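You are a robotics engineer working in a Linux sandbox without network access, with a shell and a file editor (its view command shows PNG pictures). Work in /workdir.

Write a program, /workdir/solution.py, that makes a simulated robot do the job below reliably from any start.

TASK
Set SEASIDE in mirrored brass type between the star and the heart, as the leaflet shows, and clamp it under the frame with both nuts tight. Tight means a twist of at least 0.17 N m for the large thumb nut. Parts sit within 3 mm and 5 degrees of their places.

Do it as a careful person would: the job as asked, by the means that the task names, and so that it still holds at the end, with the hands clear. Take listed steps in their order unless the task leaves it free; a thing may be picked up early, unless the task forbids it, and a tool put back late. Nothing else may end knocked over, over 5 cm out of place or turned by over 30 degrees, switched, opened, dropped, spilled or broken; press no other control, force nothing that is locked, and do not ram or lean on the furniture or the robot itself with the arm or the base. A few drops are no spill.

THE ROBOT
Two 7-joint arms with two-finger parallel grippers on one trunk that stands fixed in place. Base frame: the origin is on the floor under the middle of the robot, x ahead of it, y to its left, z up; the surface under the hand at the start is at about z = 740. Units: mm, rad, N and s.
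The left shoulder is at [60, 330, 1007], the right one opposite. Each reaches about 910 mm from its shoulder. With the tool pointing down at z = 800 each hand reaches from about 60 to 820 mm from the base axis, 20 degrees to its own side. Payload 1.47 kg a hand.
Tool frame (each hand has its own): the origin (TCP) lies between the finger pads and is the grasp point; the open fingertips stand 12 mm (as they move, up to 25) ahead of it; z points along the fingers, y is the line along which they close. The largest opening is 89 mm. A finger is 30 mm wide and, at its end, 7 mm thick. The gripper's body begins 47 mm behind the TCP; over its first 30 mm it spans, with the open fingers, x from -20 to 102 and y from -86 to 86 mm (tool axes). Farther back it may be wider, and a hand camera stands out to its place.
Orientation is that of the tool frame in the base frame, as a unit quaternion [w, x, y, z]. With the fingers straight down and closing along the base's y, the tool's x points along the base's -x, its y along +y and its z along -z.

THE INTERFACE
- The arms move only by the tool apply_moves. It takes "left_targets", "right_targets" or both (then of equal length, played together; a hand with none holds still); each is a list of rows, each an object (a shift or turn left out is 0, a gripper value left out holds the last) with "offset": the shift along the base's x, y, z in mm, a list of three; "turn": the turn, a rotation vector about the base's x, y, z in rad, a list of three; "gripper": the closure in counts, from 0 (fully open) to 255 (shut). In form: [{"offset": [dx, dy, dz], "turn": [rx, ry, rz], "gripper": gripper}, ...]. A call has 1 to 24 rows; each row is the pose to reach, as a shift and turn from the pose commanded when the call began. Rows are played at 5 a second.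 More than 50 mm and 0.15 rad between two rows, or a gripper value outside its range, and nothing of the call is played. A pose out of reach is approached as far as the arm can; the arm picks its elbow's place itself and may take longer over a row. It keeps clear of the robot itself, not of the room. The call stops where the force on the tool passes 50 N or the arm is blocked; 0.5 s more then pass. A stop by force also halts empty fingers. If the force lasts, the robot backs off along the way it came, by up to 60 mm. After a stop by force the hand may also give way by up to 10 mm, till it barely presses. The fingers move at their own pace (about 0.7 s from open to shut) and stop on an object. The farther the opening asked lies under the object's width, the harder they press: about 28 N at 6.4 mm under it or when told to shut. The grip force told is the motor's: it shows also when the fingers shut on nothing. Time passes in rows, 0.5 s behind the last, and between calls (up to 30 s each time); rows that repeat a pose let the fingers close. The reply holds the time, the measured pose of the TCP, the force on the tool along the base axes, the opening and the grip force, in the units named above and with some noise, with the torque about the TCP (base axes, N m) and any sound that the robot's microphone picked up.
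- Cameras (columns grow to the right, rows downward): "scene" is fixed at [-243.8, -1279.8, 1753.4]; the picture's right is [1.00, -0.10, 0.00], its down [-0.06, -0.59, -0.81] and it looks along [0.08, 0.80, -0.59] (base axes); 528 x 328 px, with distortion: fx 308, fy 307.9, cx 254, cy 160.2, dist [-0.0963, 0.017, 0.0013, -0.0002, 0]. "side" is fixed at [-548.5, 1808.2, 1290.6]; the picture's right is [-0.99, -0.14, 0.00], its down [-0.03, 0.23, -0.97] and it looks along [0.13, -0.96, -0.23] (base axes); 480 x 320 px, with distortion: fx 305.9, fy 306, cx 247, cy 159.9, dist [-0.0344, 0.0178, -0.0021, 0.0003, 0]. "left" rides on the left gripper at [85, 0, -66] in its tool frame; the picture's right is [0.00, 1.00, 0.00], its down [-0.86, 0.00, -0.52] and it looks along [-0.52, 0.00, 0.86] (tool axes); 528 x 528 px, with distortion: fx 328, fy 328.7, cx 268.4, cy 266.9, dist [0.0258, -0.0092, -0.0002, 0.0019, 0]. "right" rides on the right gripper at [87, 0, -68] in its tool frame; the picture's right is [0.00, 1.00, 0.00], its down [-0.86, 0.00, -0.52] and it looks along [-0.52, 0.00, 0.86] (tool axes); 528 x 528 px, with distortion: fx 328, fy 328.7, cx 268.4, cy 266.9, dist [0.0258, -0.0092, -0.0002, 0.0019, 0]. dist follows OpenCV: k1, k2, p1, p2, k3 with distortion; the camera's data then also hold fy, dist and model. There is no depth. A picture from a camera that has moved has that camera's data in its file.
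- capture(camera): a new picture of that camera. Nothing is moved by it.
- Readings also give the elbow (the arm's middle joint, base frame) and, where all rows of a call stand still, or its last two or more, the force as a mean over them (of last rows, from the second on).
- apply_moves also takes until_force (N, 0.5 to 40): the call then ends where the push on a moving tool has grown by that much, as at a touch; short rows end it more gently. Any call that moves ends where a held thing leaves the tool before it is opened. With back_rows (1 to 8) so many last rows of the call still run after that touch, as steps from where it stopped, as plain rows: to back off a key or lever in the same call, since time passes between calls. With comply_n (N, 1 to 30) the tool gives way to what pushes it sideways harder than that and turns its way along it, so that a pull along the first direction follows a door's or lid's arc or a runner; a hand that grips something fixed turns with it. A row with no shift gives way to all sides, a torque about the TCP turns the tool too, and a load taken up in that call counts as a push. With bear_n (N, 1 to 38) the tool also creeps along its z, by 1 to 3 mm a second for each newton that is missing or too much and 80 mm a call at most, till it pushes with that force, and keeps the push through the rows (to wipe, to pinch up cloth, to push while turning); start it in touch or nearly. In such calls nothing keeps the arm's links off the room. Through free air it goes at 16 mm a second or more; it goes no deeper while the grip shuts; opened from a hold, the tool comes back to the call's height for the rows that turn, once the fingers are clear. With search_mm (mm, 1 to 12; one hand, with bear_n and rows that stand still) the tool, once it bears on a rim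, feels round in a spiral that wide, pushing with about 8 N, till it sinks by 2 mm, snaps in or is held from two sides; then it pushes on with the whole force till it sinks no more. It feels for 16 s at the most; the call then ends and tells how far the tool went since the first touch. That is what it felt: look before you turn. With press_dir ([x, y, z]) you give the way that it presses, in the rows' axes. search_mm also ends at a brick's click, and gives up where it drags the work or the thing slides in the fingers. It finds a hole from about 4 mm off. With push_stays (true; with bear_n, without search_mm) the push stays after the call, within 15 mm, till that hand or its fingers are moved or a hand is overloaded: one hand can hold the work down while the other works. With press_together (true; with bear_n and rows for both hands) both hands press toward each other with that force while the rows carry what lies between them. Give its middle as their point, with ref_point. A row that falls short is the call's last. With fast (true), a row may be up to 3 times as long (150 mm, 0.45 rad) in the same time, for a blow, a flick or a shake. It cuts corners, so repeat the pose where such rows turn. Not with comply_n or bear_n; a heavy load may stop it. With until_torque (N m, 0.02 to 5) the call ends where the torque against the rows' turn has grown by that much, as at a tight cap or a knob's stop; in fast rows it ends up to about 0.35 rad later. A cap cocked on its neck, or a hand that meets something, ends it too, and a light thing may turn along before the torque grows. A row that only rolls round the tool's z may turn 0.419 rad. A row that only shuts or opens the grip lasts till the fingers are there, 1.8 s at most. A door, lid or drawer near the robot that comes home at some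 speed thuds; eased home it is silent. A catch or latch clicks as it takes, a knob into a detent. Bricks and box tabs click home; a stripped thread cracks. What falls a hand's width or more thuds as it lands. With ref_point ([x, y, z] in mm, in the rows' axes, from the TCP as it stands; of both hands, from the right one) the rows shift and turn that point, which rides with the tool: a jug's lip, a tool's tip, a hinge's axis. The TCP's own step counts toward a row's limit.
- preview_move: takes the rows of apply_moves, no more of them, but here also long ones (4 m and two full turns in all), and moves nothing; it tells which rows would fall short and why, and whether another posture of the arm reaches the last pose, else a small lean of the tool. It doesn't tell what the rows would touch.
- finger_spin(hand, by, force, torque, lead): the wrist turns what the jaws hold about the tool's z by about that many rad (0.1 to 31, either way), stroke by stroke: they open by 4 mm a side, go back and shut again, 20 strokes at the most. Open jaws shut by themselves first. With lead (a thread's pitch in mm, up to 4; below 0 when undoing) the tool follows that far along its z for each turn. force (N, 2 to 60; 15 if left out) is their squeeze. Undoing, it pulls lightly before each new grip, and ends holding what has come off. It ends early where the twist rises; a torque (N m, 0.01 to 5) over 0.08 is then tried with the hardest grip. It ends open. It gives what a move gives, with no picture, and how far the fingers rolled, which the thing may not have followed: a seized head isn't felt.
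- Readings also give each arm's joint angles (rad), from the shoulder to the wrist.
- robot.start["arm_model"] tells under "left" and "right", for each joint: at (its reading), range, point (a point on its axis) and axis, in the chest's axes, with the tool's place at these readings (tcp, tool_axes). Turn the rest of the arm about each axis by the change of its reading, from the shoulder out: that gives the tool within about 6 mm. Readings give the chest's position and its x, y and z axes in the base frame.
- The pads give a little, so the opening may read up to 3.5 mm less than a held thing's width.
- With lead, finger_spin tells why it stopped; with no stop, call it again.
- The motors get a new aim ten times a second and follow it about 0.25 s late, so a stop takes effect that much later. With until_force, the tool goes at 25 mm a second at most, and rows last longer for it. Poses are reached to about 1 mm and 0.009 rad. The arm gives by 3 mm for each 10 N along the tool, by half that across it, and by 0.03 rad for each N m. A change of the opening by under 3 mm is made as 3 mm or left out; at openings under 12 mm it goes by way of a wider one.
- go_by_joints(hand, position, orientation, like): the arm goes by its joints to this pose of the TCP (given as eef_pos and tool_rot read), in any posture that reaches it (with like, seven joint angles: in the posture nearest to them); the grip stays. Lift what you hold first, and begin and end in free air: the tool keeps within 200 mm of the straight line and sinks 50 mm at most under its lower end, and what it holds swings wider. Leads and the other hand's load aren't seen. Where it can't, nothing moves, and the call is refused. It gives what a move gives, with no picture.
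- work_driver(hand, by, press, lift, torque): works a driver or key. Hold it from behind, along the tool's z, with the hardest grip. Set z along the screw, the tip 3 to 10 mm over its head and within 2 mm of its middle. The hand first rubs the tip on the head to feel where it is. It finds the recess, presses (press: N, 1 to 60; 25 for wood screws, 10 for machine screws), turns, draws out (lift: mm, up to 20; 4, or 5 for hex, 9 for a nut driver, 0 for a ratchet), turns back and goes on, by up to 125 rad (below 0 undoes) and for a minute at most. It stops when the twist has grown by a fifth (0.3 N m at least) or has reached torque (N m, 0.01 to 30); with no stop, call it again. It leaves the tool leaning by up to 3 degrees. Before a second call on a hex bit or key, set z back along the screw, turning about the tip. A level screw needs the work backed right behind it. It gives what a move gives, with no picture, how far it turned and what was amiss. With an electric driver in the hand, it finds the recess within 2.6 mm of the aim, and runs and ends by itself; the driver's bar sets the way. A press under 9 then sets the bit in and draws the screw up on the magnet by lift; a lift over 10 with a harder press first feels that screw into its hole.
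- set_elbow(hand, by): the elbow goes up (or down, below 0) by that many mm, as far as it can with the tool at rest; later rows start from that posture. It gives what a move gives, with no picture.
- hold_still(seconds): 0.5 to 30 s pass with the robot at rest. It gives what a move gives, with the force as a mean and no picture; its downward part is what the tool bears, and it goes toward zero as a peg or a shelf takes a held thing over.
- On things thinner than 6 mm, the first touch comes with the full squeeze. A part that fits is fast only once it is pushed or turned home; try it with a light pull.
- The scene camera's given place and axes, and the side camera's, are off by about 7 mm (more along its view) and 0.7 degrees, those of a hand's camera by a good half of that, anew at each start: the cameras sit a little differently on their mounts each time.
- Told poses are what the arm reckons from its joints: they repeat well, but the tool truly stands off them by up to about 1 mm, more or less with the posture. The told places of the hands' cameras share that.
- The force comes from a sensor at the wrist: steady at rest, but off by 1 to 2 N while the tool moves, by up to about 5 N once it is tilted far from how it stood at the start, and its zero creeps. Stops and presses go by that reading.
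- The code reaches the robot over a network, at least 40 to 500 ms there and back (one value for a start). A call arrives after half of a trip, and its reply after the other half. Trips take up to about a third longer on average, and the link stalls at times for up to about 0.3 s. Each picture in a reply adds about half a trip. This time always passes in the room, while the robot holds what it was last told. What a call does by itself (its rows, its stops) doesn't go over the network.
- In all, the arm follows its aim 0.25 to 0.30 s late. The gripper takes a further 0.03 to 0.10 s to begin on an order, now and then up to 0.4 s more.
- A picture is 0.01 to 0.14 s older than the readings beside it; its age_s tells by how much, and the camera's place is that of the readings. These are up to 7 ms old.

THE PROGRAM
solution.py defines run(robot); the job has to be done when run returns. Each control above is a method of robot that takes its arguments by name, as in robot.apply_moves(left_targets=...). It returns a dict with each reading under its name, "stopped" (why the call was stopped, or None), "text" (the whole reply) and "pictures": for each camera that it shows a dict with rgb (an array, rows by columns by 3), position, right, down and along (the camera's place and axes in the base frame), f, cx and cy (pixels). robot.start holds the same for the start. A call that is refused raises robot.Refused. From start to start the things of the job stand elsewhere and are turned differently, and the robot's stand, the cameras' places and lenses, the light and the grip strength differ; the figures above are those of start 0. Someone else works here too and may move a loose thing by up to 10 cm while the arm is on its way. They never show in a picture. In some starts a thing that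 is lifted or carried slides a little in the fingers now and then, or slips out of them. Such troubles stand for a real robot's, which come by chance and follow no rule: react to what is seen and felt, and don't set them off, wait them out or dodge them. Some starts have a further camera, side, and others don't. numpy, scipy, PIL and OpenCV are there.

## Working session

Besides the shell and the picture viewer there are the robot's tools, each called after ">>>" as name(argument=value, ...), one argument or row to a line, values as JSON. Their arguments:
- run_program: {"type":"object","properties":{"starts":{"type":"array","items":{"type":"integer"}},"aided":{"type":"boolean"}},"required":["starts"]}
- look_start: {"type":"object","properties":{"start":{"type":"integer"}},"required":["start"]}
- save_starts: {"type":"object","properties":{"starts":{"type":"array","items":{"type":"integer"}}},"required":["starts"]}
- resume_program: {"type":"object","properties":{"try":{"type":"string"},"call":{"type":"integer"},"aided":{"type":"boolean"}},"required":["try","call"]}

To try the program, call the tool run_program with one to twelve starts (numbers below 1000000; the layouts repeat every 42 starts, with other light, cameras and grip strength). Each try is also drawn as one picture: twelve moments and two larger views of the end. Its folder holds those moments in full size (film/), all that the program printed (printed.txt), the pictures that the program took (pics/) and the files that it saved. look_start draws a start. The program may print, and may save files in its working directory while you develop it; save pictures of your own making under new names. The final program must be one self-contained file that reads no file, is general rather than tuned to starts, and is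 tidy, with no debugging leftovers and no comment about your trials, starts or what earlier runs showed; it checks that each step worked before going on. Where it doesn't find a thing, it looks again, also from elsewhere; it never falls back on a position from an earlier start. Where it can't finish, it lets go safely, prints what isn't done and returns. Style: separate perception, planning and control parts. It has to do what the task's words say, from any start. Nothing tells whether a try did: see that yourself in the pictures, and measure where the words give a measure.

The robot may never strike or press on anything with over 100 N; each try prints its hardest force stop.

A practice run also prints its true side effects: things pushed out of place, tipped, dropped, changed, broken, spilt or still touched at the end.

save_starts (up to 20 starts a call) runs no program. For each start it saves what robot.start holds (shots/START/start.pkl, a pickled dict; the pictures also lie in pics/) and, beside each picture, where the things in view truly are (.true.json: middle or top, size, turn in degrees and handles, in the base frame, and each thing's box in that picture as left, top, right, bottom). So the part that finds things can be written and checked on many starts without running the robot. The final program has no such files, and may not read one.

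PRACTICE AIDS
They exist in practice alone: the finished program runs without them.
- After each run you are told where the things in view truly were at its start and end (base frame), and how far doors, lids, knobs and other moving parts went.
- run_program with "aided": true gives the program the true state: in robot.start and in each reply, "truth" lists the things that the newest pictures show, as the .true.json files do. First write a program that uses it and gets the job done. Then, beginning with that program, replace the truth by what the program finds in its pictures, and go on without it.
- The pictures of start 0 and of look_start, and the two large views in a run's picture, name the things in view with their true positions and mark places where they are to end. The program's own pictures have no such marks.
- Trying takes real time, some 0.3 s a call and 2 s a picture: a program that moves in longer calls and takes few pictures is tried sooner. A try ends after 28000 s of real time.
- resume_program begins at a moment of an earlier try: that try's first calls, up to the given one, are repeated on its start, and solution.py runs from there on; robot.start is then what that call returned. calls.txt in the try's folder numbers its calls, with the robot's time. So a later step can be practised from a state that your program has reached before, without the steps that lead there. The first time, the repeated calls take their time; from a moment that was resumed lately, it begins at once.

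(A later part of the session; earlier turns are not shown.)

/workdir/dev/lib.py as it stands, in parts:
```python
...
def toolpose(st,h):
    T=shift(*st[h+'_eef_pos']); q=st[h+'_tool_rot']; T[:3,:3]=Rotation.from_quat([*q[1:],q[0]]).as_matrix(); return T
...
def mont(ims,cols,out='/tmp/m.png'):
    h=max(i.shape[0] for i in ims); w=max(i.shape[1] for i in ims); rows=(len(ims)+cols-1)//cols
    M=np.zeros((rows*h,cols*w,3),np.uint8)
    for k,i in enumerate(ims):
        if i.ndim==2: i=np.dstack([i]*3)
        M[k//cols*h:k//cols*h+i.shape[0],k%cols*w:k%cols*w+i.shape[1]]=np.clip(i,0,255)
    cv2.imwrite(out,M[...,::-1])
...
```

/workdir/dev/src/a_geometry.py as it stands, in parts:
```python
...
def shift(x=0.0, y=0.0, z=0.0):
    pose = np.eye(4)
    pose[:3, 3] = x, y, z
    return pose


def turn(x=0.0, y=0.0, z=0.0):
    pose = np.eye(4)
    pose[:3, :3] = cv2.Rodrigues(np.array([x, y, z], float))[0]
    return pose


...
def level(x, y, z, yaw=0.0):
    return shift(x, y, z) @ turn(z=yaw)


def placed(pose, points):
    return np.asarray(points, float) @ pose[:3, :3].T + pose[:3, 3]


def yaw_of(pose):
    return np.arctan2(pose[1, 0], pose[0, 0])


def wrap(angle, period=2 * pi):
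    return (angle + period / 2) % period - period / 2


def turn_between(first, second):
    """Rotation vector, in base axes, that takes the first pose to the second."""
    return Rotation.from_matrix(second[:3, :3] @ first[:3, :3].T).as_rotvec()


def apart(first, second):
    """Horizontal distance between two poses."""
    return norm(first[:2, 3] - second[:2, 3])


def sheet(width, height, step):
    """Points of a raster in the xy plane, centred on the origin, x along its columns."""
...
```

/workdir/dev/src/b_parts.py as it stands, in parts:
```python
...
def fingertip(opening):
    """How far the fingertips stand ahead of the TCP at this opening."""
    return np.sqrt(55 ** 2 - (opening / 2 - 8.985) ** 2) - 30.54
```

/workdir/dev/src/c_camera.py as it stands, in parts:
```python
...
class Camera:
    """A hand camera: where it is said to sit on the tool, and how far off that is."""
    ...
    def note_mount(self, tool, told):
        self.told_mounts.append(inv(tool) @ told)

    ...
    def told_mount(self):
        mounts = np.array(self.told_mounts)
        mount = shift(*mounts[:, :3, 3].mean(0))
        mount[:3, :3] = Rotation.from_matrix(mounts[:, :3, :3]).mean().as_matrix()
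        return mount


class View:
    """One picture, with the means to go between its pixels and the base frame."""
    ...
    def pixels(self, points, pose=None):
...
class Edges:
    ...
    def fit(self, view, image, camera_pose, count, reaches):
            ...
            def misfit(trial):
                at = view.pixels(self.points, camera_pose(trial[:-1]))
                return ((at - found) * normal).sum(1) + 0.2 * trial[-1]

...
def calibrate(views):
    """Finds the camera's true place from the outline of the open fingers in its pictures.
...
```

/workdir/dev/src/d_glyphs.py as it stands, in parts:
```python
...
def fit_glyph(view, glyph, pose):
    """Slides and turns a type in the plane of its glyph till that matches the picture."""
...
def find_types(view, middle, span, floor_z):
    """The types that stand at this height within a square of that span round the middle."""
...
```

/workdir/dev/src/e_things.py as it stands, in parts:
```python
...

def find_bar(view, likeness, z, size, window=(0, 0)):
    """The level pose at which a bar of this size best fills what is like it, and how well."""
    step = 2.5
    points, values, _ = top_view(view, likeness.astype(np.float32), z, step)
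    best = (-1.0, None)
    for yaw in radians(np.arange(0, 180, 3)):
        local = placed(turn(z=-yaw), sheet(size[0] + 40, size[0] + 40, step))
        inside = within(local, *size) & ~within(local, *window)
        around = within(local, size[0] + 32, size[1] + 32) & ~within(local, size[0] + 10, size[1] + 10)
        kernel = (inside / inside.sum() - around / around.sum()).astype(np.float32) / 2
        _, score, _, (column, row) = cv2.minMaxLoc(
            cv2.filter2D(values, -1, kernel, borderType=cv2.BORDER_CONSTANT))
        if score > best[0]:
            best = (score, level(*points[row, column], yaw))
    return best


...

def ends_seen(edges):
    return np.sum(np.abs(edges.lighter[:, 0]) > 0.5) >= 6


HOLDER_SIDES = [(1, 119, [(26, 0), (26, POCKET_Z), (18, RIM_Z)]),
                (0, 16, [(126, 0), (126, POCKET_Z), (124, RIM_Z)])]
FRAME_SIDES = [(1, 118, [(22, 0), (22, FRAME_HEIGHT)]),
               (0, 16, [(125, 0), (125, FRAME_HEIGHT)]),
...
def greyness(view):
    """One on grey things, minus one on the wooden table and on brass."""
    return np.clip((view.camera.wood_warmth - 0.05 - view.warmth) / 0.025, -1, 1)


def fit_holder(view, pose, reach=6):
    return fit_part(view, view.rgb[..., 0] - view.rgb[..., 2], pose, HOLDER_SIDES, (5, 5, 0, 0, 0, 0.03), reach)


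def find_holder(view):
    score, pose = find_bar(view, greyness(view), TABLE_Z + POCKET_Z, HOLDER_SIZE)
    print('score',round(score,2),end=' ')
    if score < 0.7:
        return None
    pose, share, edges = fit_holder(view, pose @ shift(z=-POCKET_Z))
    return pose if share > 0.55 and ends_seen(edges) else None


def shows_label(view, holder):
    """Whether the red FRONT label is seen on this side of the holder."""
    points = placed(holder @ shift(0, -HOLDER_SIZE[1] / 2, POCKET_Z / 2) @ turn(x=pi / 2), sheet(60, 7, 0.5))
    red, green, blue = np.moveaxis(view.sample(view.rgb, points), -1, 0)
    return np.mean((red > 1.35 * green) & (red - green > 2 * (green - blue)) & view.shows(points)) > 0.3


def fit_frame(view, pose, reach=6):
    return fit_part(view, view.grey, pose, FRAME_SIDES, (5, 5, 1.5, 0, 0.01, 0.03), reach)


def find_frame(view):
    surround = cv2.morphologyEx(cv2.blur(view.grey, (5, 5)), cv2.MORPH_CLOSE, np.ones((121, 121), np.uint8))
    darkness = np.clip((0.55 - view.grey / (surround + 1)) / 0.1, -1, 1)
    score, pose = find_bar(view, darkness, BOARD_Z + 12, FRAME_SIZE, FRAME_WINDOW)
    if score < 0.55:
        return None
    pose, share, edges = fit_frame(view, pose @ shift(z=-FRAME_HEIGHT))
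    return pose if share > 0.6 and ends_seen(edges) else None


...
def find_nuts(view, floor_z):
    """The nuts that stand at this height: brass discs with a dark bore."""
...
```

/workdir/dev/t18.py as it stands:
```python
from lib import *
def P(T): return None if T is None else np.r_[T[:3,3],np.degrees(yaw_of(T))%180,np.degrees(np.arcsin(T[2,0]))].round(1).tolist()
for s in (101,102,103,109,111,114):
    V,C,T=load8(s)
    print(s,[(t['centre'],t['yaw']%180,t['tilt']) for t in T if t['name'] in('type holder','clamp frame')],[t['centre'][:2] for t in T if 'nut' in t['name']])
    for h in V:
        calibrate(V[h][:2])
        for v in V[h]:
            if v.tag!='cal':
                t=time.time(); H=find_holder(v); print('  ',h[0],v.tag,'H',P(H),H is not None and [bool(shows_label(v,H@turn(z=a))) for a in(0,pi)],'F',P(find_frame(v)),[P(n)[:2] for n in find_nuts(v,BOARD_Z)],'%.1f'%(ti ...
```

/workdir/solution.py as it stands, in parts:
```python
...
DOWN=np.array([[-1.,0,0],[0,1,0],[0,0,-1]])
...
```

```bash
cd /workdir/dev && python3 - <<'EOF'
s=open('src/e_things.py').read()
a=s.index("def ends_seen"); b=s.index("HOLDER_SIDES =")
s=s[:a]+'''def ends_seen(edges):
    """How many of a bar's two ends are among these edge points."""
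    across = np.abs(edges.lighter[:, 0]) > 0.5
    return sum(np.sum(across & (end * edges.points[:, 0] > 0)) >= 6 for end in (-1, 1))


'''+s[b:]
s=s.replace("""HOLDER_SIZE)
    print('score',round(score,2),end=' ')
    if score < 0.7:""","""HOLDER_SIZE, window=(192, 30))
    if score < 0.72:""")
s=s.replace("share > 0.55 and ends_seen(edges) else","share > 0.55 and ends_seen(edges) == 2 else").replace("share > 0.6 and ends_seen(edges) else","share > 0.6 and ends_seen(edges) == 2 else")
s=s.replace("def find_bar(view, likeness, z, size, window=(0, 0)):","def find_bar(view, likeness, z, size, window):")
open('src/e_things.py','w').write(s)
EOF
cat > src/g_planning.py <<'EOF'


# ======================================================================================
# Planning
# ======================================================================================

SAFE_Z = 857.0          # TCP height from which the empty hand may travel by its joints
CARRY_Z = 790.0         # height of the underside of a carried part
WORK_X = 400.0
LOOK_RAY = np.array([-np.sin(0.15), 0, np.cos(0.15)])   # tool axes; clear of the fingers
FINGER_WIDTH = 32.0
FINGER_THICKNESS = 9.0
HAND_CORNERS = [(104, -30, -47), (104, 30, -47), (115, 0, -67), (0, -86, -47), (0, 86, -47)]


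class Kinematics:
    """Tells whether, and with which joint angles, an arm reaches a pose with its elbow up."""

    def __init__(self, start, side):
        model = start['arm_model'][side]
        chest = np.array(start['chest position'])
        self.sign = 1 if side == 'left' else -1
        self.rest = np.array(model['at'])
        self.limits = np.array(model['range']).T + [[0.08], [-0.08]]
        self.points = np.array(model['point']) + chest
        self.axes = np.array(model['axis']) / norm(model['axis'], axis=1, keepdims=True)
        self.tool = shift(*(model['tcp'] + chest))
        self.tool[:3, :3] = Rotation.from_matrix(np.array(model['tool_axes']).T).as_matrix()
        self.shoulder = self.points[1]
        self.wrist = placed(inv(self.tool), self.points[5])

    def bearing(self, pose):
        return np.arctan2(*(pose[:3, 3] - self.shoulder)[1::-1])

    def forward(self, angles):
        moved, points, axes = np.eye(4), [], []
        for point, axis, angle in zip(self.points, self.axes, angles - self.rest):
            points.append(placed(moved, point))
            axes.append(moved[:3, :3] @ axis)
            moved = moved @ shift(*point) @ turn(*axis * angle) @ shift(*-point)
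        return moved @ self.tool, np.array(points), np.array(axes)

    def solve(self, pose):
        """Joint angles for this pose, or None."""
        if norm(placed(pose, self.wrist) - self.shoulder) > 641:
            return None
        bearing = self.bearing(pose)
        roll = wrap(self.sign * (yaw_of(pose @ DOWN) - bearing) - pi)
        angles = np.array([-self.sign * bearing, 0.3, 0, 1.3, 0, 1.0, roll])
        for _ in range(40):
            reached, points, axes = self.forward(angles)
            error = np.r_[pose[:3, 3] - reached[:3, 3], 300 * turn_between(reached, pose)]
            if norm(error) < 0.5:
                return angles if np.all((angles > self.limits[0]) & (angles < self.limits[1])) else None
            jacobian = np.vstack([np.cross(axes, reached[:3, 3] - points).T, 300 * axes.T])
            jacobian[:, 2] = 0
            step = jacobian.T @ np.linalg.solve(jacobian @ jacobian.T + 25 * np.eye(6), error)
            angles = angles + step / max(1, np.abs(step).max() / 0.3)
        return None

    def reaches(self, *poses):
        return all(self.solve(pose) is not None for pose in poses)

    def swing(self, start, angles, goal):
        """The turn about the vertical from start to goal that keeps the wrist within its range."""
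        direct = wrap(yaw_of(goal) - yaw_of(start))
        goal_angles = self.solve(goal) if abs(direct) > 0.1 else None
        if goal_angles is None:
            return direct
        rough = self.sign * (goal_angles[6] - angles[6]) + self.bearing(goal) - self.bearing(start)
        return rough + wrap(direct - rough)


def straight_path(start, goal, swing, step, angle_step):
    """Evenly spaced poses that lead from start to goal, turning by swing about the vertical."""
    way = goal[:3, 3] - start[:3, 3]
    tilt = turn_between(start, turn(z=-swing) @ goal)
    count = int(max(norm(way) / step, (abs(swing) + norm(tilt)) / angle_step)) + 1
    path = []
    for share in np.arange(1, count + 1) / count:
        pose = turn(z=share * swing) @ turn(*share * tilt) @ start
        pose[:3, 3] = start[:3, 3] + share * way
        path.append(pose)
    return path


def at_height(pose, z):
    return shift(z=z - pose[2, 3]) @ pose


def attitude(yaw, lean=0.0):
    """A downward tool, turned about the vertical and leant about the line its fingers close along."""
    return turn(z=yaw) @ turn(y=lean) @ DOWN


def looking_at(point, tool, camera):
    """The tool, shifted at its height till its camera looks nearly straight down on the point."""
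    eye = placed(tool, camera.told_mount[:3, 3])
    ray = tool[:3, :3] @ LOOK_RAY
    seen = eye + ray * (point[2] - eye[2]) / ray[2]
    return shift(*(point - seen)) @ tool


def grip_pose(x, tip_z, yaw, lean, width):
    """A grip in the part's frame, by the place of the middle of the fingertips and their lowest corner."""
    lowest = FINGER_WIDTH / 2 * abs(np.sin(lean))
    return shift(x, 0, tip_z + lowest) @ attitude(yaw, lean) @ shift(z=-fingertip(width))


def clearance(points, obstacles):
    """Least horizontal distance of the points from things given as (pose, (length, width))."""
    least = np.inf
    for pose, size in obstacles:
        outside = np.abs(placed(inv(pose), points)[..., :2]) - np.array(size) / 2
        least = min(least, norm(np.maximum(outside, 0), axis=-1).min())
    return least


def finger_room(tool, opening, obstacles):
    tip = fingertip(opening)
    end = sheet(FINGER_WIDTH, FINGER_THICKNESS, 2.25).reshape(-1, 3)
    points = [end + (0, side * (opening + FINGER_THICKNESS) / 2, z) for side in (-1, 1) for z in (tip, tip - 15)]
    return clearance(placed(tool, np.vstack(points)), obstacles)


def overhang(tool, back):
    """How far the hand's body passes a wall that rises from x = back and leans away like the leaflet."""
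    corners = placed(tool, HAND_CORNERS)
    return max(0.0, np.max(corners[:, 0] - back - 0.5 * (corners[:, 2] - TABLE_Z)))


@dataclass
class Grip:
    """A way to take a part."""
    part: np.ndarray        # where the part is
    hold: np.ndarray        # the tool in the part's frame
    width: float
    opening: float
    cost: float

    @property
    def tool(self):
        return self.part @ self.hold

    @property
    def hover(self):
        return at_height(self.tool, SAFE_Z)


def best_grip(grips, kinematics, obstacles, back, goal=None):
    """The cheapest grip that has room and is within reach, also where the part is to go; or None."""
    rated = []
    for grip in grips:
        room = finger_room(grip.tool, grip.opening, obstacles)
        if room > 1.5:
            rated.append((grip.cost + 2 * max(0, 6 - room) + overhang(grip.tool, back), grip))
    for _, grip in sorted(rated, key=lambda pair: pair[0]):
        if kinematics.reaches(grip.hover, grip.tool) and (goal is None or kinematics.reaches(goal @ grip.hold)):
            return grip
    return None


def setting_grips(found):
    """Grips that set a type beside its neighbour: the fingers stand out toward the empty pockets."""
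    flips = (0, pi) if found.glyph in HALF_TURN_GLYPHS else (0,)
    return [Grip(found.pose @ turn(z=flip), grip_pose(7 + 0.2 * abs(lean), 10, yaw, radians(lean), TYPE_BODY),
                 TYPE_BODY, opening, 2 * abs(lean) + 30 - opening)
            for flip in flips for yaw in (0, pi) for lean in (0, -4, 4, -8, 8) for opening in (30, 25)]


def fetching_grips(found):
    """Grips that only bring a type to where it is easier to take."""
    return [Grip(found.pose, turn(z=yaw) @ grip_pose(x, 9, 0, radians(lean), TYPE_BODY),
                 TYPE_BODY, opening, abs(lean) + abs(x) + 30 - opening)
            for yaw in np.arange(4) * pi / 2 for x in (0, -8, 8, -14, 14)
            for lean in (0, -7, 7, -14, 14, -21, 21, -28, 28) for opening in (30, 24)]


def holder_grips(holder):
    return [Grip(holder, grip_pose(x, 3.5, yaw, radians(lean), HOLDER_SIZE[1]), HOLDER_SIZE[1], 72,
                 2 * abs(lean) + 0.3 * abs(x))
            for yaw in (0, pi) for x in (0, -25, 25, -50, 50, -75, 75) for lean in (0, -7, 7, -14, 14)]


def frame_grips(frame, tip_z):
    """Grips a little off the frame's middle, so that the camera sees the end of its window."""
    return [Grip(frame @ turn(z=flip), grip_pose(-x, tip_z, 0, radians(lean), FRAME_SIZE[1]), FRAME_SIZE[1], 60,
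                 3 * abs(lean) + 0.3 * (x - 12))
            for flip in (0, pi) for x in (12, 26, 40) for lean in (0, -5, 5, -10, 10)]


def nut_grips(nut, bearing):
    """Grips on the top of the head alone, so that the turning fingers pass over the types."""
    return [Grip(nut @ turn(z=bearing - yaw), grip_pose(0, NUT_HEIGHT - 7, 0, 0, NUT_WIDTH), NUT_WIDTH, 38,
                 abs(yaw - radians(100)))
            for yaw in radians(np.arange(40, 330, 30))]


def pocket(holder, place):
    return holder @ shift((place - (len(ROW) - 1) / 2) * POCKET_PITCH, 0, POCKET_Z)
EOF
cat > src/h_control.py <<'EOF'


# ======================================================================================
# Control
# ======================================================================================

class Setback(Exception):
    """A step went wrong; another attempt may put it right."""


class Arm:
    """One arm with its gripper and its camera."""

    def __init__(self, robot, side):
        self.robot = robot
        self.side = side
        self.reply = robot.start
        self.kinematics = Kinematics(robot.start, side)
        self.camera = Camera()
        self.aim = self.pose    # the commanded pose, from which rows are counted
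        self.view_of(robot.start)

    @property
    def pose(self):
        w, x, y, z = self.reply[f'{self.side}_tool_rot']
        pose = shift(*self.reply[f'{self.side}_eef_pos'])
        pose[:3, :3] = Rotation.from_quat([x, y, z, w]).as_matrix()
        return pose

    @property
    def opening(self):
        return self.reply[f'{self.side}_gripper_width']

    def holds(self, width):
        return -4 < self.opening - width < 1.5

    def call(self, control, **arguments):
        """Runs a control of the robot and gives the reason why it stopped, if any."""
        try:
            self.reply = getattr(self.robot, control)(**arguments)
        except self.robot.Refused as refusal:
            raise Setback(f'{control} was refused: {refusal}') from refusal
        return self.reply['stopped']

    def rows(self, rows, **options):
        return self.call('apply_moves', **{f'{self.side}_targets': rows}, **options)

    def view_of(self, reply):
        view = View(reply['pictures'][self.side], self.camera, self.opening)
        self.camera.note_mount(self.pose, view.told)
        return view

    def look(self):
        self.call('hold_still', seconds=0.5)
        return self.view_of(self.robot.capture(camera=self.side))

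    def set_opening(self, opening):
        self.rows([{'gripper': int(np.clip(round((89.2 - opening) / 0.3525), 0, 255))}])

    def play(self, path, **options):
        """Goes through these poses and gives the reason why it stopped early, if it did."""
        for first in range(0, len(path), 20):
            part = path[first:first + 20]
            stopped = self.rows([{'offset': (pose[:3, 3] - self.aim[:3, 3]).tolist(),
                                  'turn': turn_between(self.aim, pose).tolist()} for pose in part], **options)
            if stopped:
                self.aim = self.pose
                return stopped
            self.aim = part[-1]
        return None

    def move(self, goal, step=35.0, angle_step=0.14):
        """Goes straight to the goal, with or without a load."""
        swing = self.kinematics.swing(self.aim, self.reply[f'{self.side}_joint angles'], goal)
        stopped = self.play(straight_path(self.aim, goal, swing, step, angle_step))
        if stopped or norm(self.pose[:3, 3] - goal[:3, 3]) > 8:
            self.aim = self.pose
            raise Setback(f'the {self.side} hand fell short: {stopped or "out of reach"}')

    def rise(self, z):
        if self.aim[2, 3] < z - 1:
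            self.move(at_height(self.aim, z), step=20)

    def travel(self, goal):
        """Takes the empty hand to the goal by way of a safe height."""
        above = at_height(goal, max(goal[2, 3], SAFE_Z))
        angles = self.kinematics.solve(above)
        if angles is None:
            raise Setback(f'a pose is out of reach of the {self.side} hand')
        self.rise(SAFE_Z)
        x, y, z, w = Rotation.from_matrix(above[:3, :3]).as_quat().tolist()
        stopped = self.call('go_by_joints', hand=self.side, position=above[:3, 3].tolist(),
                            orientation=[w, x, y, z], like=angles.tolist())
        self.aim = self.pose if stopped else above
        if stopped:
            raise Setback(f'the {self.side} hand was stopped: {stopped}')
        if goal[2, 3] < SAFE_Z - 1:
            self.move(goal)

    def lower(self, z, force, slow=10.0):
        """Goes straight down to this height, slowly at the end, or till it meets that force.

        Returns how far above the height it ended.
        """
        start = self.aim
        heights = np.r_[np.arange(z + slow, start[2, 3] - 1, 5.0)[::-1],
                        np.arange(z, min(z + slow, start[2, 3]) - 0.5, 2.0)[::-1]]
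        if self.play([at_height(start, height) for height in heights], until_force=force):
            if apart(self.aim, start) < 2:
                self.aim = at_height(start, self.aim[2, 3])
        return self.aim[2, 3] - z

    def feel_in(self, force, width):
        """Bears down and feels round in a spiral till the held part sinks into its place."""
        self.rows([{}] * 3, bear_n=force, search_mm=width, press_dir=[0, 0, -1])
        self.aim = self.pose
EOF
cat > src/i_job.py <<'EOF'


# ======================================================================================
# The job
# ======================================================================================

class Job:
    def __init__(self, robot):
        self.left, self.right = Arm(robot, 'left'), Arm(robot, 'right')
        self.holder = None
        self.types = []
        self.frame = None
        self.nuts = []
        self.back = 0.0
        self.seated = 0

    def overview(self, arm, y, x=490.0, z=1100.0):
        for yaw in (0, 0.25, 0.5):
            goal = shift(x, y, z) @ attitude(arm.kinematics.sign * yaw, -0.16)
            if arm.kinematics.reaches(goal):
                arm.travel(goal)
                return arm.look()
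        raise Setback('no overview')

    def park(self, arm):
        sign = arm.kinematics.sign
        arm.travel(shift(350, sign * 480, 1000) @ attitude(sign * 0.9))

    def look_down(self, arm, point, z, yaws):
        for yaw in yaws:
            goal = looking_at(point, shift(z=z) @ attitude(yaw), arm.camera)
            if arm.kinematics.reaches(goal):
                arm.travel(goal)
                return arm.look()
        raise Setback('no view')

    def survey(self):
        for arm in (self.left, self.right):
            arm.set_opening(OPEN)
        right = [self.overview(self.right, -310), self.overview(self.right, -390)]
        note('cal', calibrate(right))
        self.park(self.right)
        left = [self.overview(self.left, 270, 520, 1000), self.overview(self.left, 0)]
        note('cal', calibrate(left))
        self.frame = find_frame(right[0])
        self.nuts = find_nuts(right[0], BOARD_Z)
        self.holder = find_holder(left[1])
        self.types = find_types(left[0], (640, 280), 480, BOARD_Z)
        self.back = max(t.pose[0, 3] for t in self.types) + 55
        note('survey', self.frame, self.nuts, self.holder, len(self.types))

    def take(self, arm, grip):
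        arm.move(grip.hover)
        if arm.lower(grip.tool[2, 3], force=5, slow=4) > 1.5:
            raise Setback('the fingers met something')
        arm.set_opening(0)
        if not arm.holds(grip.width):
            raise Setback('the grip missed')

    def slide_holder(self):
        y = (np.mean([t.pose[1, 3] for t in self.types]) + self.frame[1, 3]) / 2
        options = []
        for arm in (self.right, self.left):
            for yaw in (pi / 2, -pi / 2):
                goal = level(WORK_X, y, TABLE_Z, yaw)
                grip = best_grip(holder_grips(self.holder), arm.kinematics, [], self.back, goal)
                if grip:
                    swing = arm.kinematics.swing(grip.tool, arm.kinematics.solve(grip.tool), goal @ grip.hold)
                    options.append((grip.cost + 10 * abs(swing), arm, grip, goal))
        _, arm, grip, goal = min(options, key=lambda option: option[0])
        if arm is self.right:
            self.park(self.left)
        arm.travel(at_height(grip.tool, 900))
        holder, share, edges = fit_holder(arm.look(), self.holder)
        note('holder', holder, share, ends_seen(edges))
        grip.part = holder
        arm.set_opening(grip.opening)
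        self.take(arm, grip)
        arm.move(level(WORK_X, y, TABLE_Z, yaw_of(holder)) @ grip.hold, step=12)
        arm.move(goal @ grip.hold, step=12, angle_step=0.06)
        arm.set_opening(grip.opening)
        arm.rise(SAFE_Z)
        arm.set_opening(OPEN)
        if arm is self.right:
            self.park(arm)
        view = self.overview(self.left, y, 290, 1000)
        self.holder = find_holder(view)
        labels = [shows_label(view, self.holder @ turn(z=a)) for a in (0, pi)]
        note('work', self.holder, labels)
        if not any(labels):
            self.left.travel(shift(450, y, 900) @ attitude(pi, -0.2))
            view = self.left.look()
            labels = [shows_label(view, self.holder @ turn(z=a)) for a in (0, pi)]
            note('work', labels)
        self.holder = self.holder @ turn(z=pi * labels.index(True))

    def renew_types(self, view, middle, span):
        seen = find_types(view, middle, span, BOARD_Z)
        self.types = [t for t in self.types if all(apart(t.pose, s.pose) > 15 for s in seen)] + seen

    def plan_type(self, place):
        plans = []
        for found in self.types:
            if found.glyph == ROW[place]:
                others = [(t.pose, (TYPE_BODY, TYPE_BODY)) for t in self.types if t is not found]
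                grip = best_grip(setting_grips(found), self.left.kinematics, others, self.back, pocket(self.holder, place))
                if grip:
                    plans.append((grip.cost, found, grip))
        return min(plans, key=lambda plan: plan[0])[1:]

    def locate_holder(self, view, anchor):
        holder, share, edges = fit_holder(view, self.holder)
        note('holder', holder, share, ends_seen(edges))
        if anchor is not None:
            found = fit_glyph(view, ROW[anchor], pocket(holder, anchor))
            note('anchor', inv(pocket(holder, anchor)) @ found.pose, found.score)
            holder = shift(*(found.pose - pocket(holder, anchor))[:3, 3]) @ holder
        self.holder = holder

    def set_type(self, place):
        arm = self.left
        found, grip = self.plan_type(place)
        arm.travel(grip.hover)
        arm.set_opening(grip.opening)
        self.renew_types(arm.look(), found.pose[:2, 3], 200)
        found, grip = self.plan_type(place)
        note('grip', grip.part, grip.hold)
        self.take(arm, grip)
        self.types = [t for t in self.types if t is not found]
        slip = (grip.hold @ inv(arm.pose) @ grip.part)[0, 3]
        hold = shift(x=-slip) @ grip.hold
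        lift = CARRY_Z + hold[2, 3]
        arm.rise(lift)
        mark = placed(pocket(self.holder, place - 1), (0, 0, TYPE_HEIGHT)) if place else placed(self.holder, (-126, 0, RIM_Z))
        arm.move(looking_at(mark, at_height(pocket(self.holder, place) @ hold, lift), arm.camera))
        view = arm.look()
        tag('inhand', ROW[place], hold)
        self.locate_holder(view, place - 1 if place else None)
        seat = pocket(self.holder, place) @ hold
        arm.move(at_height(seat, lift))
        left_over = arm.lower(seat[2, 3] - 2, force=5) - 2
        note('insert', left_over)
        if left_over > 2.5:
            arm.feel_in(8, 3)
            note('felt', arm.aim[2, 3] - seat[2, 3], inv(seat) @ arm.aim)
        arm.set_opening(30)
        arm.rise(SAFE_Z)

    def lay_frame(self):
        arm = self.right
        self.park(self.left)
        seat = self.holder @ shift(z=FRAME_SEAT_Z)
        view = self.look_down(arm, seat[:3, 3], 960, [0, 0.3])
        tag('row')
        grips = frame_grips(level(*self.frame[:3, 3], yaw_of(self.frame)), -3)
        grip = best_grip(grips, arm.kinematics, [], self.back)
        arm.travel(at_height(grip.tool, 900))
        frame, share, edges = fit_frame(arm.look(), grip.part)
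        note('frame', frame, share, ends_seen(edges))
        grip.part = level(*frame[:3, 3], yaw_of(frame))
        arm.set_opening(grip.opening)
        self.take(arm, grip)
        hold = grip.hold
        lift = CARRY_Z + hold[2, 3]
        arm.rise(lift)
        if abs(wrap(yaw_of(seat) - yaw_of(grip.part))) > pi / 2:
            seat = seat @ turn(z=pi)
        flip = inv(self.holder) @ seat
        arm.move(at_height(seat @ hold, lift), step=25)
        for again in range(2):
            view = arm.look()
            tag('inframe', hold)
            frame, share, edges = fit_frame(view, view.tool @ inv(hold))
            note('held frame', inv(view.tool @ inv(hold)) @ frame, share, ends_seen(edges))
            hold = inv(frame) @ view.tool
            seen = find_types(view, self.holder[:2, 3], 240, TABLE_Z + POCKET_Z)
            places = [int(round(placed(inv(self.holder), t.pose[:3, 3])[0] / POCKET_PITCH)) + 4 for t in seen]
            note('row', places, [placed(inv(pocket(self.holder, p)), t.pose[:3, 3]) for p, t in zip(places, seen)])
            x = (np.array(places) - 4) * POCKET_PITCH
            local = np.array([placed(inv(self.holder), t.pose[:3, 3]) for t in seen])
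            slope, y = np.polyfit(x, local[:, 1], 1)
            nearest = np.argmin([apart(t.pose, view.pose) for t in seen])
            self.holder = self.holder @ level(local[nearest, 0] - x[nearest], y, 0, slope)
            seat = self.holder @ flip
            arm.move(at_height(seat @ hold, lift - 6))
        left_over = arm.lower((seat @ hold)[2, 3] - 2, force=6, slow=24) - 2
        note('frame in', left_over)
        arm.look()
        if left_over > 2.5:
            arm.feel_in(10, 3)
            note('felt', arm.aim[2, 3] - (seat @ hold)[2, 3], inv(seat @ hold) @ arm.aim)
            arm.look()
        arm.set_opening(60)
        arm.rise(SAFE_Z)

    def screw_nut(self, end):
        arm = self.right
        nut = self.nuts.pop()
        grip = best_grip(nut_grips(nut, arm.kinematics.bearing(nut)), arm.kinematics, [], self.back)
        arm.travel(looking_at(placed(nut, (0, 0, NUT_HEIGHT)), grip.hover, arm.camera))
        arm.set_opening(grip.opening)
        grip.part = min(find_nuts(arm.look(), BOARD_Z), key=lambda n: apart(n, nut)) @ turn(z=yaw_of(grip.part))
        note('nut', grip.part)
        self.take(arm, grip)
        hold = grip.hold
        lift = CARRY_Z + hold[2, 3]
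        arm.rise(lift)
        anchor = 0 if end < 0 else 8
        tool = at_height(attitude(-pi / 2), lift)
        arm.move(looking_at(placed(pocket(self.holder, anchor), (0, 0, TYPE_HEIGHT)), tool, arm.camera))
        view = arm.look()
        tag('innut', hold)
        self.locate_holder(view, anchor)
        stud = placed(self.holder, (end * STUD_X, 0, STUD_Z))
        arm.move(shift(*stud[:2], 0) @ tool)
        z = stud[2] + hold[2, 3]
        note('nut on', arm.lower(z - 8, force=4, slow=14) - 8)
        arm.look()
        for _ in range(5):
            stopped = arm.call('finger_spin', hand=arm.side, by=31, force=15, torque=0.3, lead=1.0)
            arm.aim = arm.pose
            note('spun', arm.aim[2, 3] - z, stopped)
            if stopped:
                break
        arm.look()
        arm.set_opening(45)
        arm.rise(SAFE_Z)
        arm.look()


def run(robot):
    job = Job(robot)
    job.survey()
    job.slide_holder()
    for place in range(9):
        job.set_type(place)
    job.lay_frame()
    for end in (-1, 1):
        job.screw_nut(end)
    job.park(job.right)
EOF
cat > rec.py <<'EOF'


# ---- development recorder ----
import pickle as _pk, traceback as _tb, time as _tm
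_LOG=[]; _OUT=open('trace.txt','w'); _N=[0]; _TRUTH={}
def _f(a):
    if isinstance(a,np.ndarray) and a.shape==(4,4):
        e=np.degrees(Rotation.from_matrix(a[:3,:3]).as_euler('xyz')); return '<%.1f %.1f %.1f|%.1f %.1f %.1f>'%(*a[:3,3],*e)
    if isinstance(a,(np.ndarray,list,tuple)): return '['+' '.join(_f(x) for x in a)+']'
    if isinstance(a,(float,np.floating)): return '%.2f'%a
    if isinstance(a,Type): return a.glyph+_f(a.pose)
    return str(a)
def note(*a): print('#',_N[0],*map(_f,a),file=_OUT,flush=True)
def tag(*a): _LOG[-1].setdefault('tags',[]).append(a)
class _Rec:
    def __init__(s,r):
        s._r=r; s.start=r.start; s.Refused=r.Refused; _LOG.append(dict(name='start',n=0,reply=r.start))
    def __getattr__(s,name):
        f=getattr(s._r,name)
        def g(**k):
            _N[0]+=1; r=f(**k)
            _LOG.append(dict(name=name,n=_N[0],reply=r))
            if name=='capture':
                ch=[]
                for t in r.get('truth',[]):
                    key=(t['name'],tuple(t.get('centre',())),t.get('yaw'),t.get('tilt'))
                    if key not in _TRUTH and len(_TRUTH)>0: ch.append('%s%s y%s t%s'%key)
                    _TRUTH[key]=1
                if ch: print('T',_N[0],'; '.join(ch),file=_OUT)
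            elif name!='hold_still':
                h=k.get('hand') or ('left' if 'left_targets' in k else 'right')
                ex=[l for l in r['text'].split('\n') if not l.startswith(('left','right','chest','time','the commanded'))]
                print('.',_N[0],name,h[0],{a:b for a,b in k.items() if not isinstance(b,list) and a!='hand'} or '',r['time'],r[h+'_eef_pos'],'F',r[h+'_force'],'w',r[h+'_gripper_width'],r[h+'_finger_force'],r['stopped'] or '',ex or '',file=_OUT,flush=True)
            return r
        return g
_run=run
def run(robot):
    try: (globals().get('dev_run') or _run)(_Rec(robot))
    except Exception:
        _tb.print_exc(file=_OUT); print(_tb.format_exc()[-300:])
    _OUT.flush(); _pk.dump(_LOG,open('log.pkl','wb'))
EOF
cat > build.sh <<'EOF'
#!/bin/bash
# build.sh [extra.py] : development build;  build.sh final : the deliverable
cd /workdir/dev
if [ "$1" = final ]; then cat src/*.py | grep -vE '^\s*(note|tag)\(' > ../solution.py; else cat src/*.py $1 rec.py > ../solution.py; fi
python3 -m py_compile ../solution.py && wc -l ../solution.py; rm -rf ../__pycache__
EOF
chmod +x build.sh && ./build.sh && python3 - <<'EOF'
import sys; sys.path.insert(0,'/workdir/dev')
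from lib import *
st=pickle.load(open('/workdir/shots/0/start.pkl','rb'))
for h in('left','right'):
    k=Kinematics(st,h); print(k.shoulder,k.wrist,k.limits)
    t=time.time(); print(k.solve(shift(490,k.sign*310,1100)@attitude(k.sign*0.25,-0.16)),k.solve(shift(290,0,1000)@attitude(0,-0.16)),k.solve(shift(770,k.sign*300,857)@attitude(1.6,0)),time.time()-t)
EOF
```

```text
1197 ../solution.py
[  60.   330.1 1007.1] [  71.46   25.9  -246.87] [[-2.97 -1.94 -2.97  0.03 -2.97 -1.58 -2.97]
 [ 2.97  1.98  2.97  3.08  2.97  3.03  2.97]]
[ 0.07 -0.29  0.    2.   -0.05  1.28 -2.81] [ 1.03 -0.31  0.    2.29 -0.16  1.09 -2.04] None 0.003396749496459961
[  60.  -329.9 1007.1] [  57.6   -49.63 -246.8 ] [[-2.97 -1.94 -2.97  0.03 -2.97 -1.58 -2.97]
 [ 2.97  1.98  2.97  3.08  2.97  3.03  2.97]]
[ 0.07 -0.29  0.    2.   -0.05  1.28 -2.81] [ 1.03 -0.31  0.    2.29 -0.16  1.09 -2.04] None 0.0029363632202148438
```

```bash
cd /workdir/dev && python3 - <<'EOF'
s=open('src/g_planning.py').read()
s=s.replace("        self.wrist = placed(inv(self.tool), self.points[5])\n","")
s=s.replace("""        if norm(placed(pose, self.wrist) - self.shoulder) > 641:
            return None
""","")
s=s.replace("""                return angles if np.all((angles > self.limits[0]) & (angles < self.limits[1])) else None""","""                in_range = np.all((angles > self.limits[0]) & (angles < self.limits[1]))
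                return angles if in_range and norm(points[5] - self.shoulder) < LONGEST_STRETCH else None""")
s=s.replace("WORK_X = 400.0\n","WORK_X = 400.0\nLONGEST_STRETCH = 643.0     # from shoulder to wrist\n")
open('src/g_planning.py','w').write(s)
EOF
./build.sh && python3 - <<'EOF'
import sys; sys.path.insert(0,'/workdir/dev')
from lib import *
st=pickle.load(open('/workdir/shots/0/start.pkl','rb'))
k=Kinematics(st,'left')
for lean in (0,-4,-8,-14,-21,-28):
    print(lean,[max(x for x in range(700,950,2) if k.reaches(shift(x,330,z)@attitude(0.4,radians(lean)))) for z in (782,857,900)])
EOF
```

```text
1196 ../solution.py
0 [778, 770, 764]
-4 [794, 788, 780]
-8 [808, 804, 796]
-14 [830, 826, 820]
-21 [854, 852, 846]
-28 [874, 876, 872]
```

>>> run_program(
  starts=[0],
  aided=true,
)

```text
start 0: the program ran to its end; ended at 47 s after 30 calls; force stops 0; side effects: none; picture: runs/009_start0/film.png
truly, at the start (base frame, mm): type holder middle [599.0, 30.0, 760.0], turned 44.0 degrees; star type middle [612.0, 218.0, 760.0], turned -90.0 degrees; letter s type middle [684.0, 278.0, 760.0], turned 90.0 degrees; letter e type middle [540.0, 398.0, 760.0], turned -82.0 degrees; letter a type middle [540.0, 218.0, 760.0], turned -90.0 degrees; letter s type middle [612.0, 338.0, 760.0], turned 0.0 degrees; letter i type middle [540.0, 338.0, 760.0], turned -96.0 degrees; letter d type middle [700.0, 338.0, 760.0], turned -30.0 degrees; letter e type middle [612.0, 278.0, 760.0], turned 180.0 degrees; heart type middle [540.0, 278.0, 760.0], turned -85.0 degrees; clamp frame middle [666.0, -290.0, 756.0], turned -111.0 degrees; large thumb nut middle [574.0, -247.0, 758.0], turned -77.0 degrees; large thumb nut middle [567.0, -316.0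, 758.0], turned -91.0 degrees; letter t type middle [612.0, 398.0, 760.0], turned 85.0 degrees; type board middle [610.0, 320.0, 744.0], turned -90.0 degrees; letter r type middle [684.0, 398.0, 760.0], turned -90.0 degrees
truly, at the end (base frame, mm): type holder middle [400.0, 12.0, 760.0], turned 86.0 degrees; letter s type middle [684.0, 278.0, 760.0], turned 90.0 degrees; letter e type middle [540.0, 398.0, 760.0], turned -82.0 degrees; letter a type middle [540.0, 218.0, 760.0], turned -90.0 degrees; letter s type middle [612.0, 338.0, 760.0], turned 0.0 degrees; letter i type middle [540.0, 338.0, 760.0], turned -96.0 degrees; letter d type middle [700.0, 338.0, 760.0], turned -30.0 degrees; letter e type middle [612.0, 278.0, 760.0], turned 180.0 degrees; heart type middle [540.0, 278.0, 760.0], turned -85.0 degrees; clamp frame middle [666.0, -290.0, 756.0], turned -111.0 degrees; large thumb nut middle [574.0, -247.0, 758.0], turned -77.0 degrees; large thumb nut middle [567.0, -316.0, 758.0], turned -91.0 degrees; red tape gun middle [399.0, -628.0, 769.0], turned 0.0 degrees; eyelet tin middle [515.0, -525.0, 755.0], turned -84.0 degrees; clamp board middle [612.0, -307.0, 748.0], turned -91.0 degrees; brown carton left wall middle [375.0, -800.0, 750.0], turned to 2.0 degrees (shut 90.0, open 0.0)
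truly, parts that move: brown carton left wall turns from 90 (shut) to 0 (open) degrees: 2 at the start, 2 to 2 on the way, 2 at the end
y", line 1003, in slide_holder
    labels = [shows_label(view, self.holder @ turn(z=a)) for a in (0, pi)]
                                ~~~~~~~~~~~~^~~~~~~~~~~
ValueError: matmul: Input operand 0 does not have enough dimensions (has 0, gufunc core with signature (n?,k),(k,m?)->(n?,m?) requires 1)
```

```bash
cd /workdir && cut -c1-230 runs/009_start0/trace.txt | grep -v '^T' | head -40; ls runs/009_start0/pics/*.png | tail -1
```

```text
. 1 apply_moves l  0.9 [427.2, 320.8, 1065.2] F [0.0, 0.1, 0.0] w 88.9 0.0  
. 2 apply_moves r  1.7 [389.2, -40.8, 1068.3] F [0.1, -0.1, 0.0] w 88.9 0.1  
. 3 go_by_joints r  3.2 [490.1, -311.2, 1100.1] F [0.3, -0.2, -0.2] w 88.9 0.2  
. 6 go_by_joints r  5.7 [489.5, -390.8, 1100.4] F [-0.1, 0.1, 0.2] w 88.9 0.1  
# 8 cal 1.00
. 9 go_by_joints r  8.7 [349.9, -480.4, 1000.1] F [-0.1, 0.2, 0.1] w 88.9 0.1  
. 10 go_by_joints l  10.4 [520.2, 270.0, 999.7] F [-0.2, -0.1, 0.1] w 88.9 0.0  
. 13 go_by_joints l  14.1 [489.7, 0.7, 1100.3] F [-0.3, 0.0, -0.1] w 88.9 0.0  
# 15 cal 0.97
# 15 survey <663.7 -288.9 753.6|-0.0 -1.2 67.8> [<565.2 -315.3 747.3|0.0 0.0 0.0> <572.2 -246.5 747.3|0.0 0.0 0.0>] <598.3 29.2 740.0|0.0 0.0 44.0> 12
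. 16 go_by_joints l  20.8 [598.2, 28.3, 900.0] F [-0.2, 0.0, -0.2] w 88.9 0.1  
# 18 holder <599.1 29.2 740.0|0.0 0.0 43.7> 0.99 1
. 19 apply_moves l  23.2 [598.3, 28.4, 900.1] F [-0.2, 0.0, -0.2] w 71.9 0.0  
. 20 apply_moves l  24.3 [598.8, 28.7, 857.9] F [0.1, 0.2, 0.4] w 71.9 0.1  
. 21 apply_moves l {'until_force': 5} 29.0 [598.3, 28.4, 765.9] F [0.0, -0.1, -0.1] w 71.9 0.1  
. 22 apply_moves l  30.8 [598.0, 28.7, 765.8] F [-2.9, 0.5, 0.6] w 51.9 28.1  
. 23 apply_moves l  34.9 [404.1, 10.1, 765.8] F [5.0, 2.0, -0.1] w 51.9 27.8  
. 24 apply_moves l  38.4 [400.0, 8.6, 765.2] F [0.4, -2.2, -0.1] w 53.7 27.9  
. 25 apply_moves l  39.5 [400.0, 8.7, 766.1] F [-0.2, -0.2, 0.0] w 71.9 0.1  
. 26 apply_moves l  41.1 [399.6, 8.8, 857.4] F [-0.1, -0.4, -0.2] w 71.9 0.0  
. 27 apply_moves l  42.2 [399.7, 8.5, 857.5] F [0.0, -0.4, -0.2] w 88.0 0.0  
. 28 go_by_joints l  45.2 [290.7, 9.1, 999.6] F [-0.1, -0.5, -0.1] w 88.0 0.0  
  File "solution.py", line 1193, in run
    try: (globals().get('dev_run') or _run)(_Rec(robot))
         ~~~~~~~~~~~~~~~~~~~~~~~~~~~~~~~~~~^^^^^^^^^^^^^
  File "solution.py", line 1149, in run
    job.slide_holder()
    ~~~~~~~~~~~~~~~~^^
  File "solution.py", line 1003, in slide_holder
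    labels = [shows_label(view, self.holder @ turn(z=a)) for a in (0, pi)]
                                ~~~~~~~~~~~~^~~~~~~~~~~
ValueError: matmul: Input operand 0 does not have enough dimensions (has 0, gufunc core with signature (n?,k),(k,m?)->(n?,m?) requires 1)
runs/009_start0/pics/037_left.png
```

View /workdir/runs/009_start0/pics/030_left.png

```text
The path /workdir/runs/009_start0/pics/030_left.png does not exist. Please provide a valid path.
```

View /workdir/runs/009_start0/pics/037_left.png

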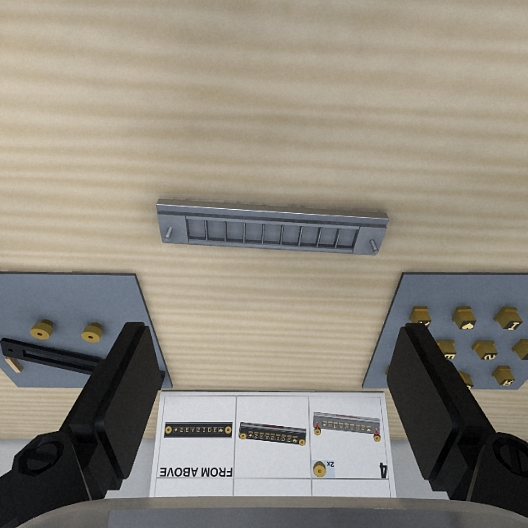

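```bash
cd /workdir && head -12 runs/009_start0/calls.txt | cut -c1-150; tail -3 runs/009_start0/calls.txt | cut -c1-150
```

```text
1 0.9 s apply_moves
2 1.7 s apply_moves
3 3.2 s go_by_joints
4 4.4 s hold_still
5 4.5 s capture
6 5.7 s go_by_joints
7 6.8 s hold_still
8 6.9 s capture
9 8.7 s go_by_joints
10 10.4 s go_by_joints
11 11.6 s hold_still
12 11.7 s capture
28 45.2 s go_by_joints
29 46.4 s hold_still
30 46.5 s capture
```

```bash
cd /workdir/dev && cat >> lib.py <<'EOF'
def load(run):
    d=sorted(glob.glob(f'/workdir/runs/{run}*'))[0]; L=pickle.load(open(d+'/log.pkl','rb')); C={'left':Camera(),'right':Camera()}; V={}; st=L[0]['reply']; cal={'left':[],'right':[]}
    for e in L[1:]:
        r=e['reply']
        if e['name']!='capture': st=r; continue
        for h,p in r['pictures'].items():
            v=View(p,C[h],st[h+'_gripper_width']); C[h].note_mount(toolpose(st,h),v.told); V[e['n']]=v; v.tags=e.get('tags',[]); v.truth=r.get('truth'); v.n=e['n']; v.side=h
            if v.opening>88.3 and len(cal[h])<2: cal[h].append(v)
    for h in cal:
        if cal[h]: calibrate(cal[h])
    return V
def P(T): 
    return None if T is None else '<%.2f %.2f %.2f|%.2f %.2f %.2f>'%(*T[:3,3],*np.degrees(Rotation.from_matrix(T[:3,:3]).as_euler('xyz')))
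def overlay(v,pts,box,k=3,img=None,col=(255,0,0)):
    x0,y0,x1,y1=box; im=cv2.resize((v.rgb if img is None else img)[y0:y1,x0:x1],None,fx=k,fy=k,interpolation=cv2.INTER_CUBIC); im=np.ascontiguousarray(np.clip(im,0,255).astype(np.uint8))
    if im.ndim==2: im=np.ascontiguousarray(np.dstack([im]*3))
    for u in v.pixels(pts).reshape(-1,2): cv2.circle(im,(int(round((u[0]-x0+.5)*k-.5)),int(round((u[1]-y0+.5)*k-.5))),0,col,-1)
    return im
EOF
cat > t19.py <<'EOF'
from lib import *
V=load('009'); v=V[30]
sc,p=find_bar(v, greyness(v), TABLE_Z + POCKET_Z, HOLDER_SIZE,(192,30)); print(sc,P(p))
p,sh,e=fit_holder(v,p@shift(z=-POCKET_Z)); print(P(p),sh,ends_seen(e))
mont([overlay(v,placed(p,e.points),(140,180,400,270),5),overlay(v,placed(p,e.points),(140,180,400,270),5,100+2*(v.rgb[...,0]-v.rgb[...,2]))],1)
EOF
python3 t19.py
```

```text
0.938165009021759 <397.50 10.00 753.30|0.00 0.00 87.00>
<401.63 12.31 740.00|0.00 0.00 86.21> 0.9392265193370166 1
```

View /tmp/m.png

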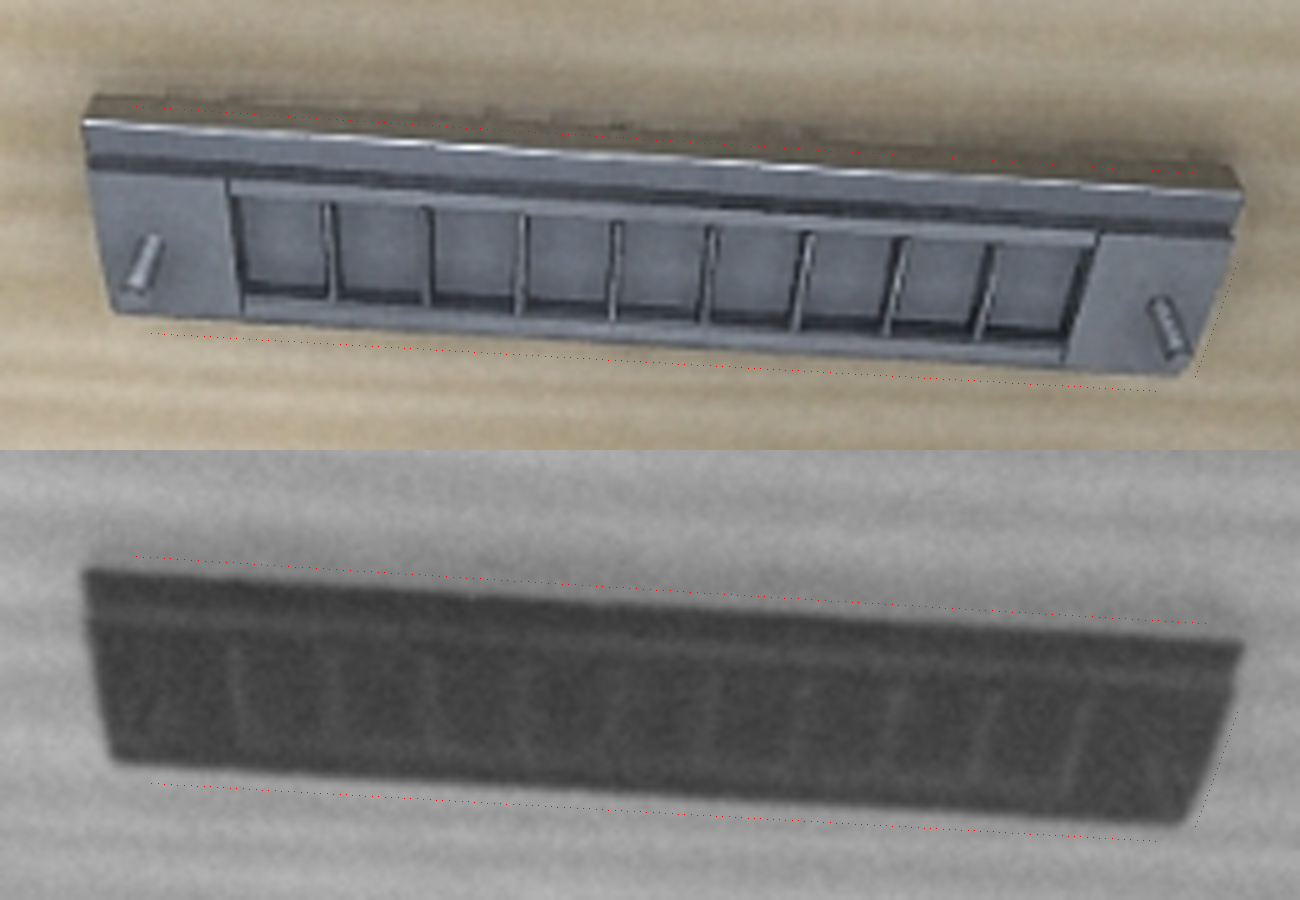

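```bash
cd /workdir/dev && python3 - <<'EOF'
s=open('src/e_things.py').read()
s=s.replace("""HOLDER_SIDES = [(1, 119, [(26, 0), (26, POCKET_Z), (18, RIM_Z)]),
                (0, 16, [(126, 0), (126, POCKET_Z), (124, RIM_Z)])]""","""# The holder's polished flanks mirror the table, so its grey ends at their upper edges.
HOLDER_SIDES = [(1, 119, [(26, POCKET_Z), (18, RIM_Z)]),
                (0, 16, [(126, POCKET_Z), (124, RIM_Z)])]""")
open('src/e_things.py','w').write(s)
s=open('src/c_camera.py').read()
s=s.replace("+ 0.2 * trial[-1]","+ 0.4 * np.tanh(trial[-1] / 2)")
open('src/c_camera.py','w').write(s)
EOF
python3 t19.py; python3 t18.py | cut -c1-80 | grep -v 'H None' | head -24; ./build.sh
```

```text
0.9381678104400635 <397.50 10.00 753.30|0.00 0.00 87.00>
<397.16 10.80 740.00|0.00 0.00 86.21> 1.0 2
101 [([623.0, 19.0, 760.0], 161.0, 0), ([717.0, -301.0, 759.0], 87.0, 0), ([400.
   l over H [623.6, 19.2, 740.0, 161.2, 0.0] [True, False] F None [] 1.7
   l over H [623.3, 19.1, 740.0, 161.2, 0.0] [False, False] F None [[621.2, -226
102 [([595.0, -108.0, 760.0], 6.0, 0), ([656.0, -381.0, 759.0], 90.0, 0), ([400.
   l over H [594.1, -106.4, 740.0, 6.4, 0.0] [False, False] F None [] 1.5
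   r over H [592.9, -107.1, 740.0, 6.2, 0.0] [True, False] F [656.2, -380.2, 754
103 [([583.0, -2.0, 760.0], 160.0, 0), ([647.0, -305.0, 759.0], 88.0, 0), ([400.
   l over H [585.0, -0.9, 740.0, 159.7, 0.0] [False, False] F None [] 1.3
   l over H [584.7, -1.6, 740.0, 159.8, 0.0] [False, False] F None [] 1.3
109 [([663.0, -120.0, 760.0], 162.0, 0), ([716.0, -412.0, 759.0], 92.0, 0), ([39
   l over H [661.7, -120.7, 740.0, 162.4, 0.0] [False, False] F None [] 1.4
   r over H [663.9, -121.7, 740.0, 162.3, 0.0] [False, False] F [718.6, -415.4, 
111 [([611.0, -84.0, 760.0], 147.0, 0), ([667.0, -379.0, 759.0], 90.0, 0), ([400
   l over H [611.0, -82.6, 740.0, 147.3, 0.0] [False, False] F None [] 1.3
   r over H [610.3, -83.7, 740.0, 147.3, 0.0] [False, False] F [669.5, -378.9, 7
114 [([608.0, -72.0, 760.0], 174.0, 0), ([662.0, -340.0, 756.0], 109.0, 2), ([39
   l over H [605.9, -69.8, 740.0, 173.6, 0.0] [True, False] F None [] 1.3
   r over H [607.7, -72.8, 740.0, 173.4, 0.0] [False, False] F [662.8, -341.3, 7
1197 ../solution.py
```

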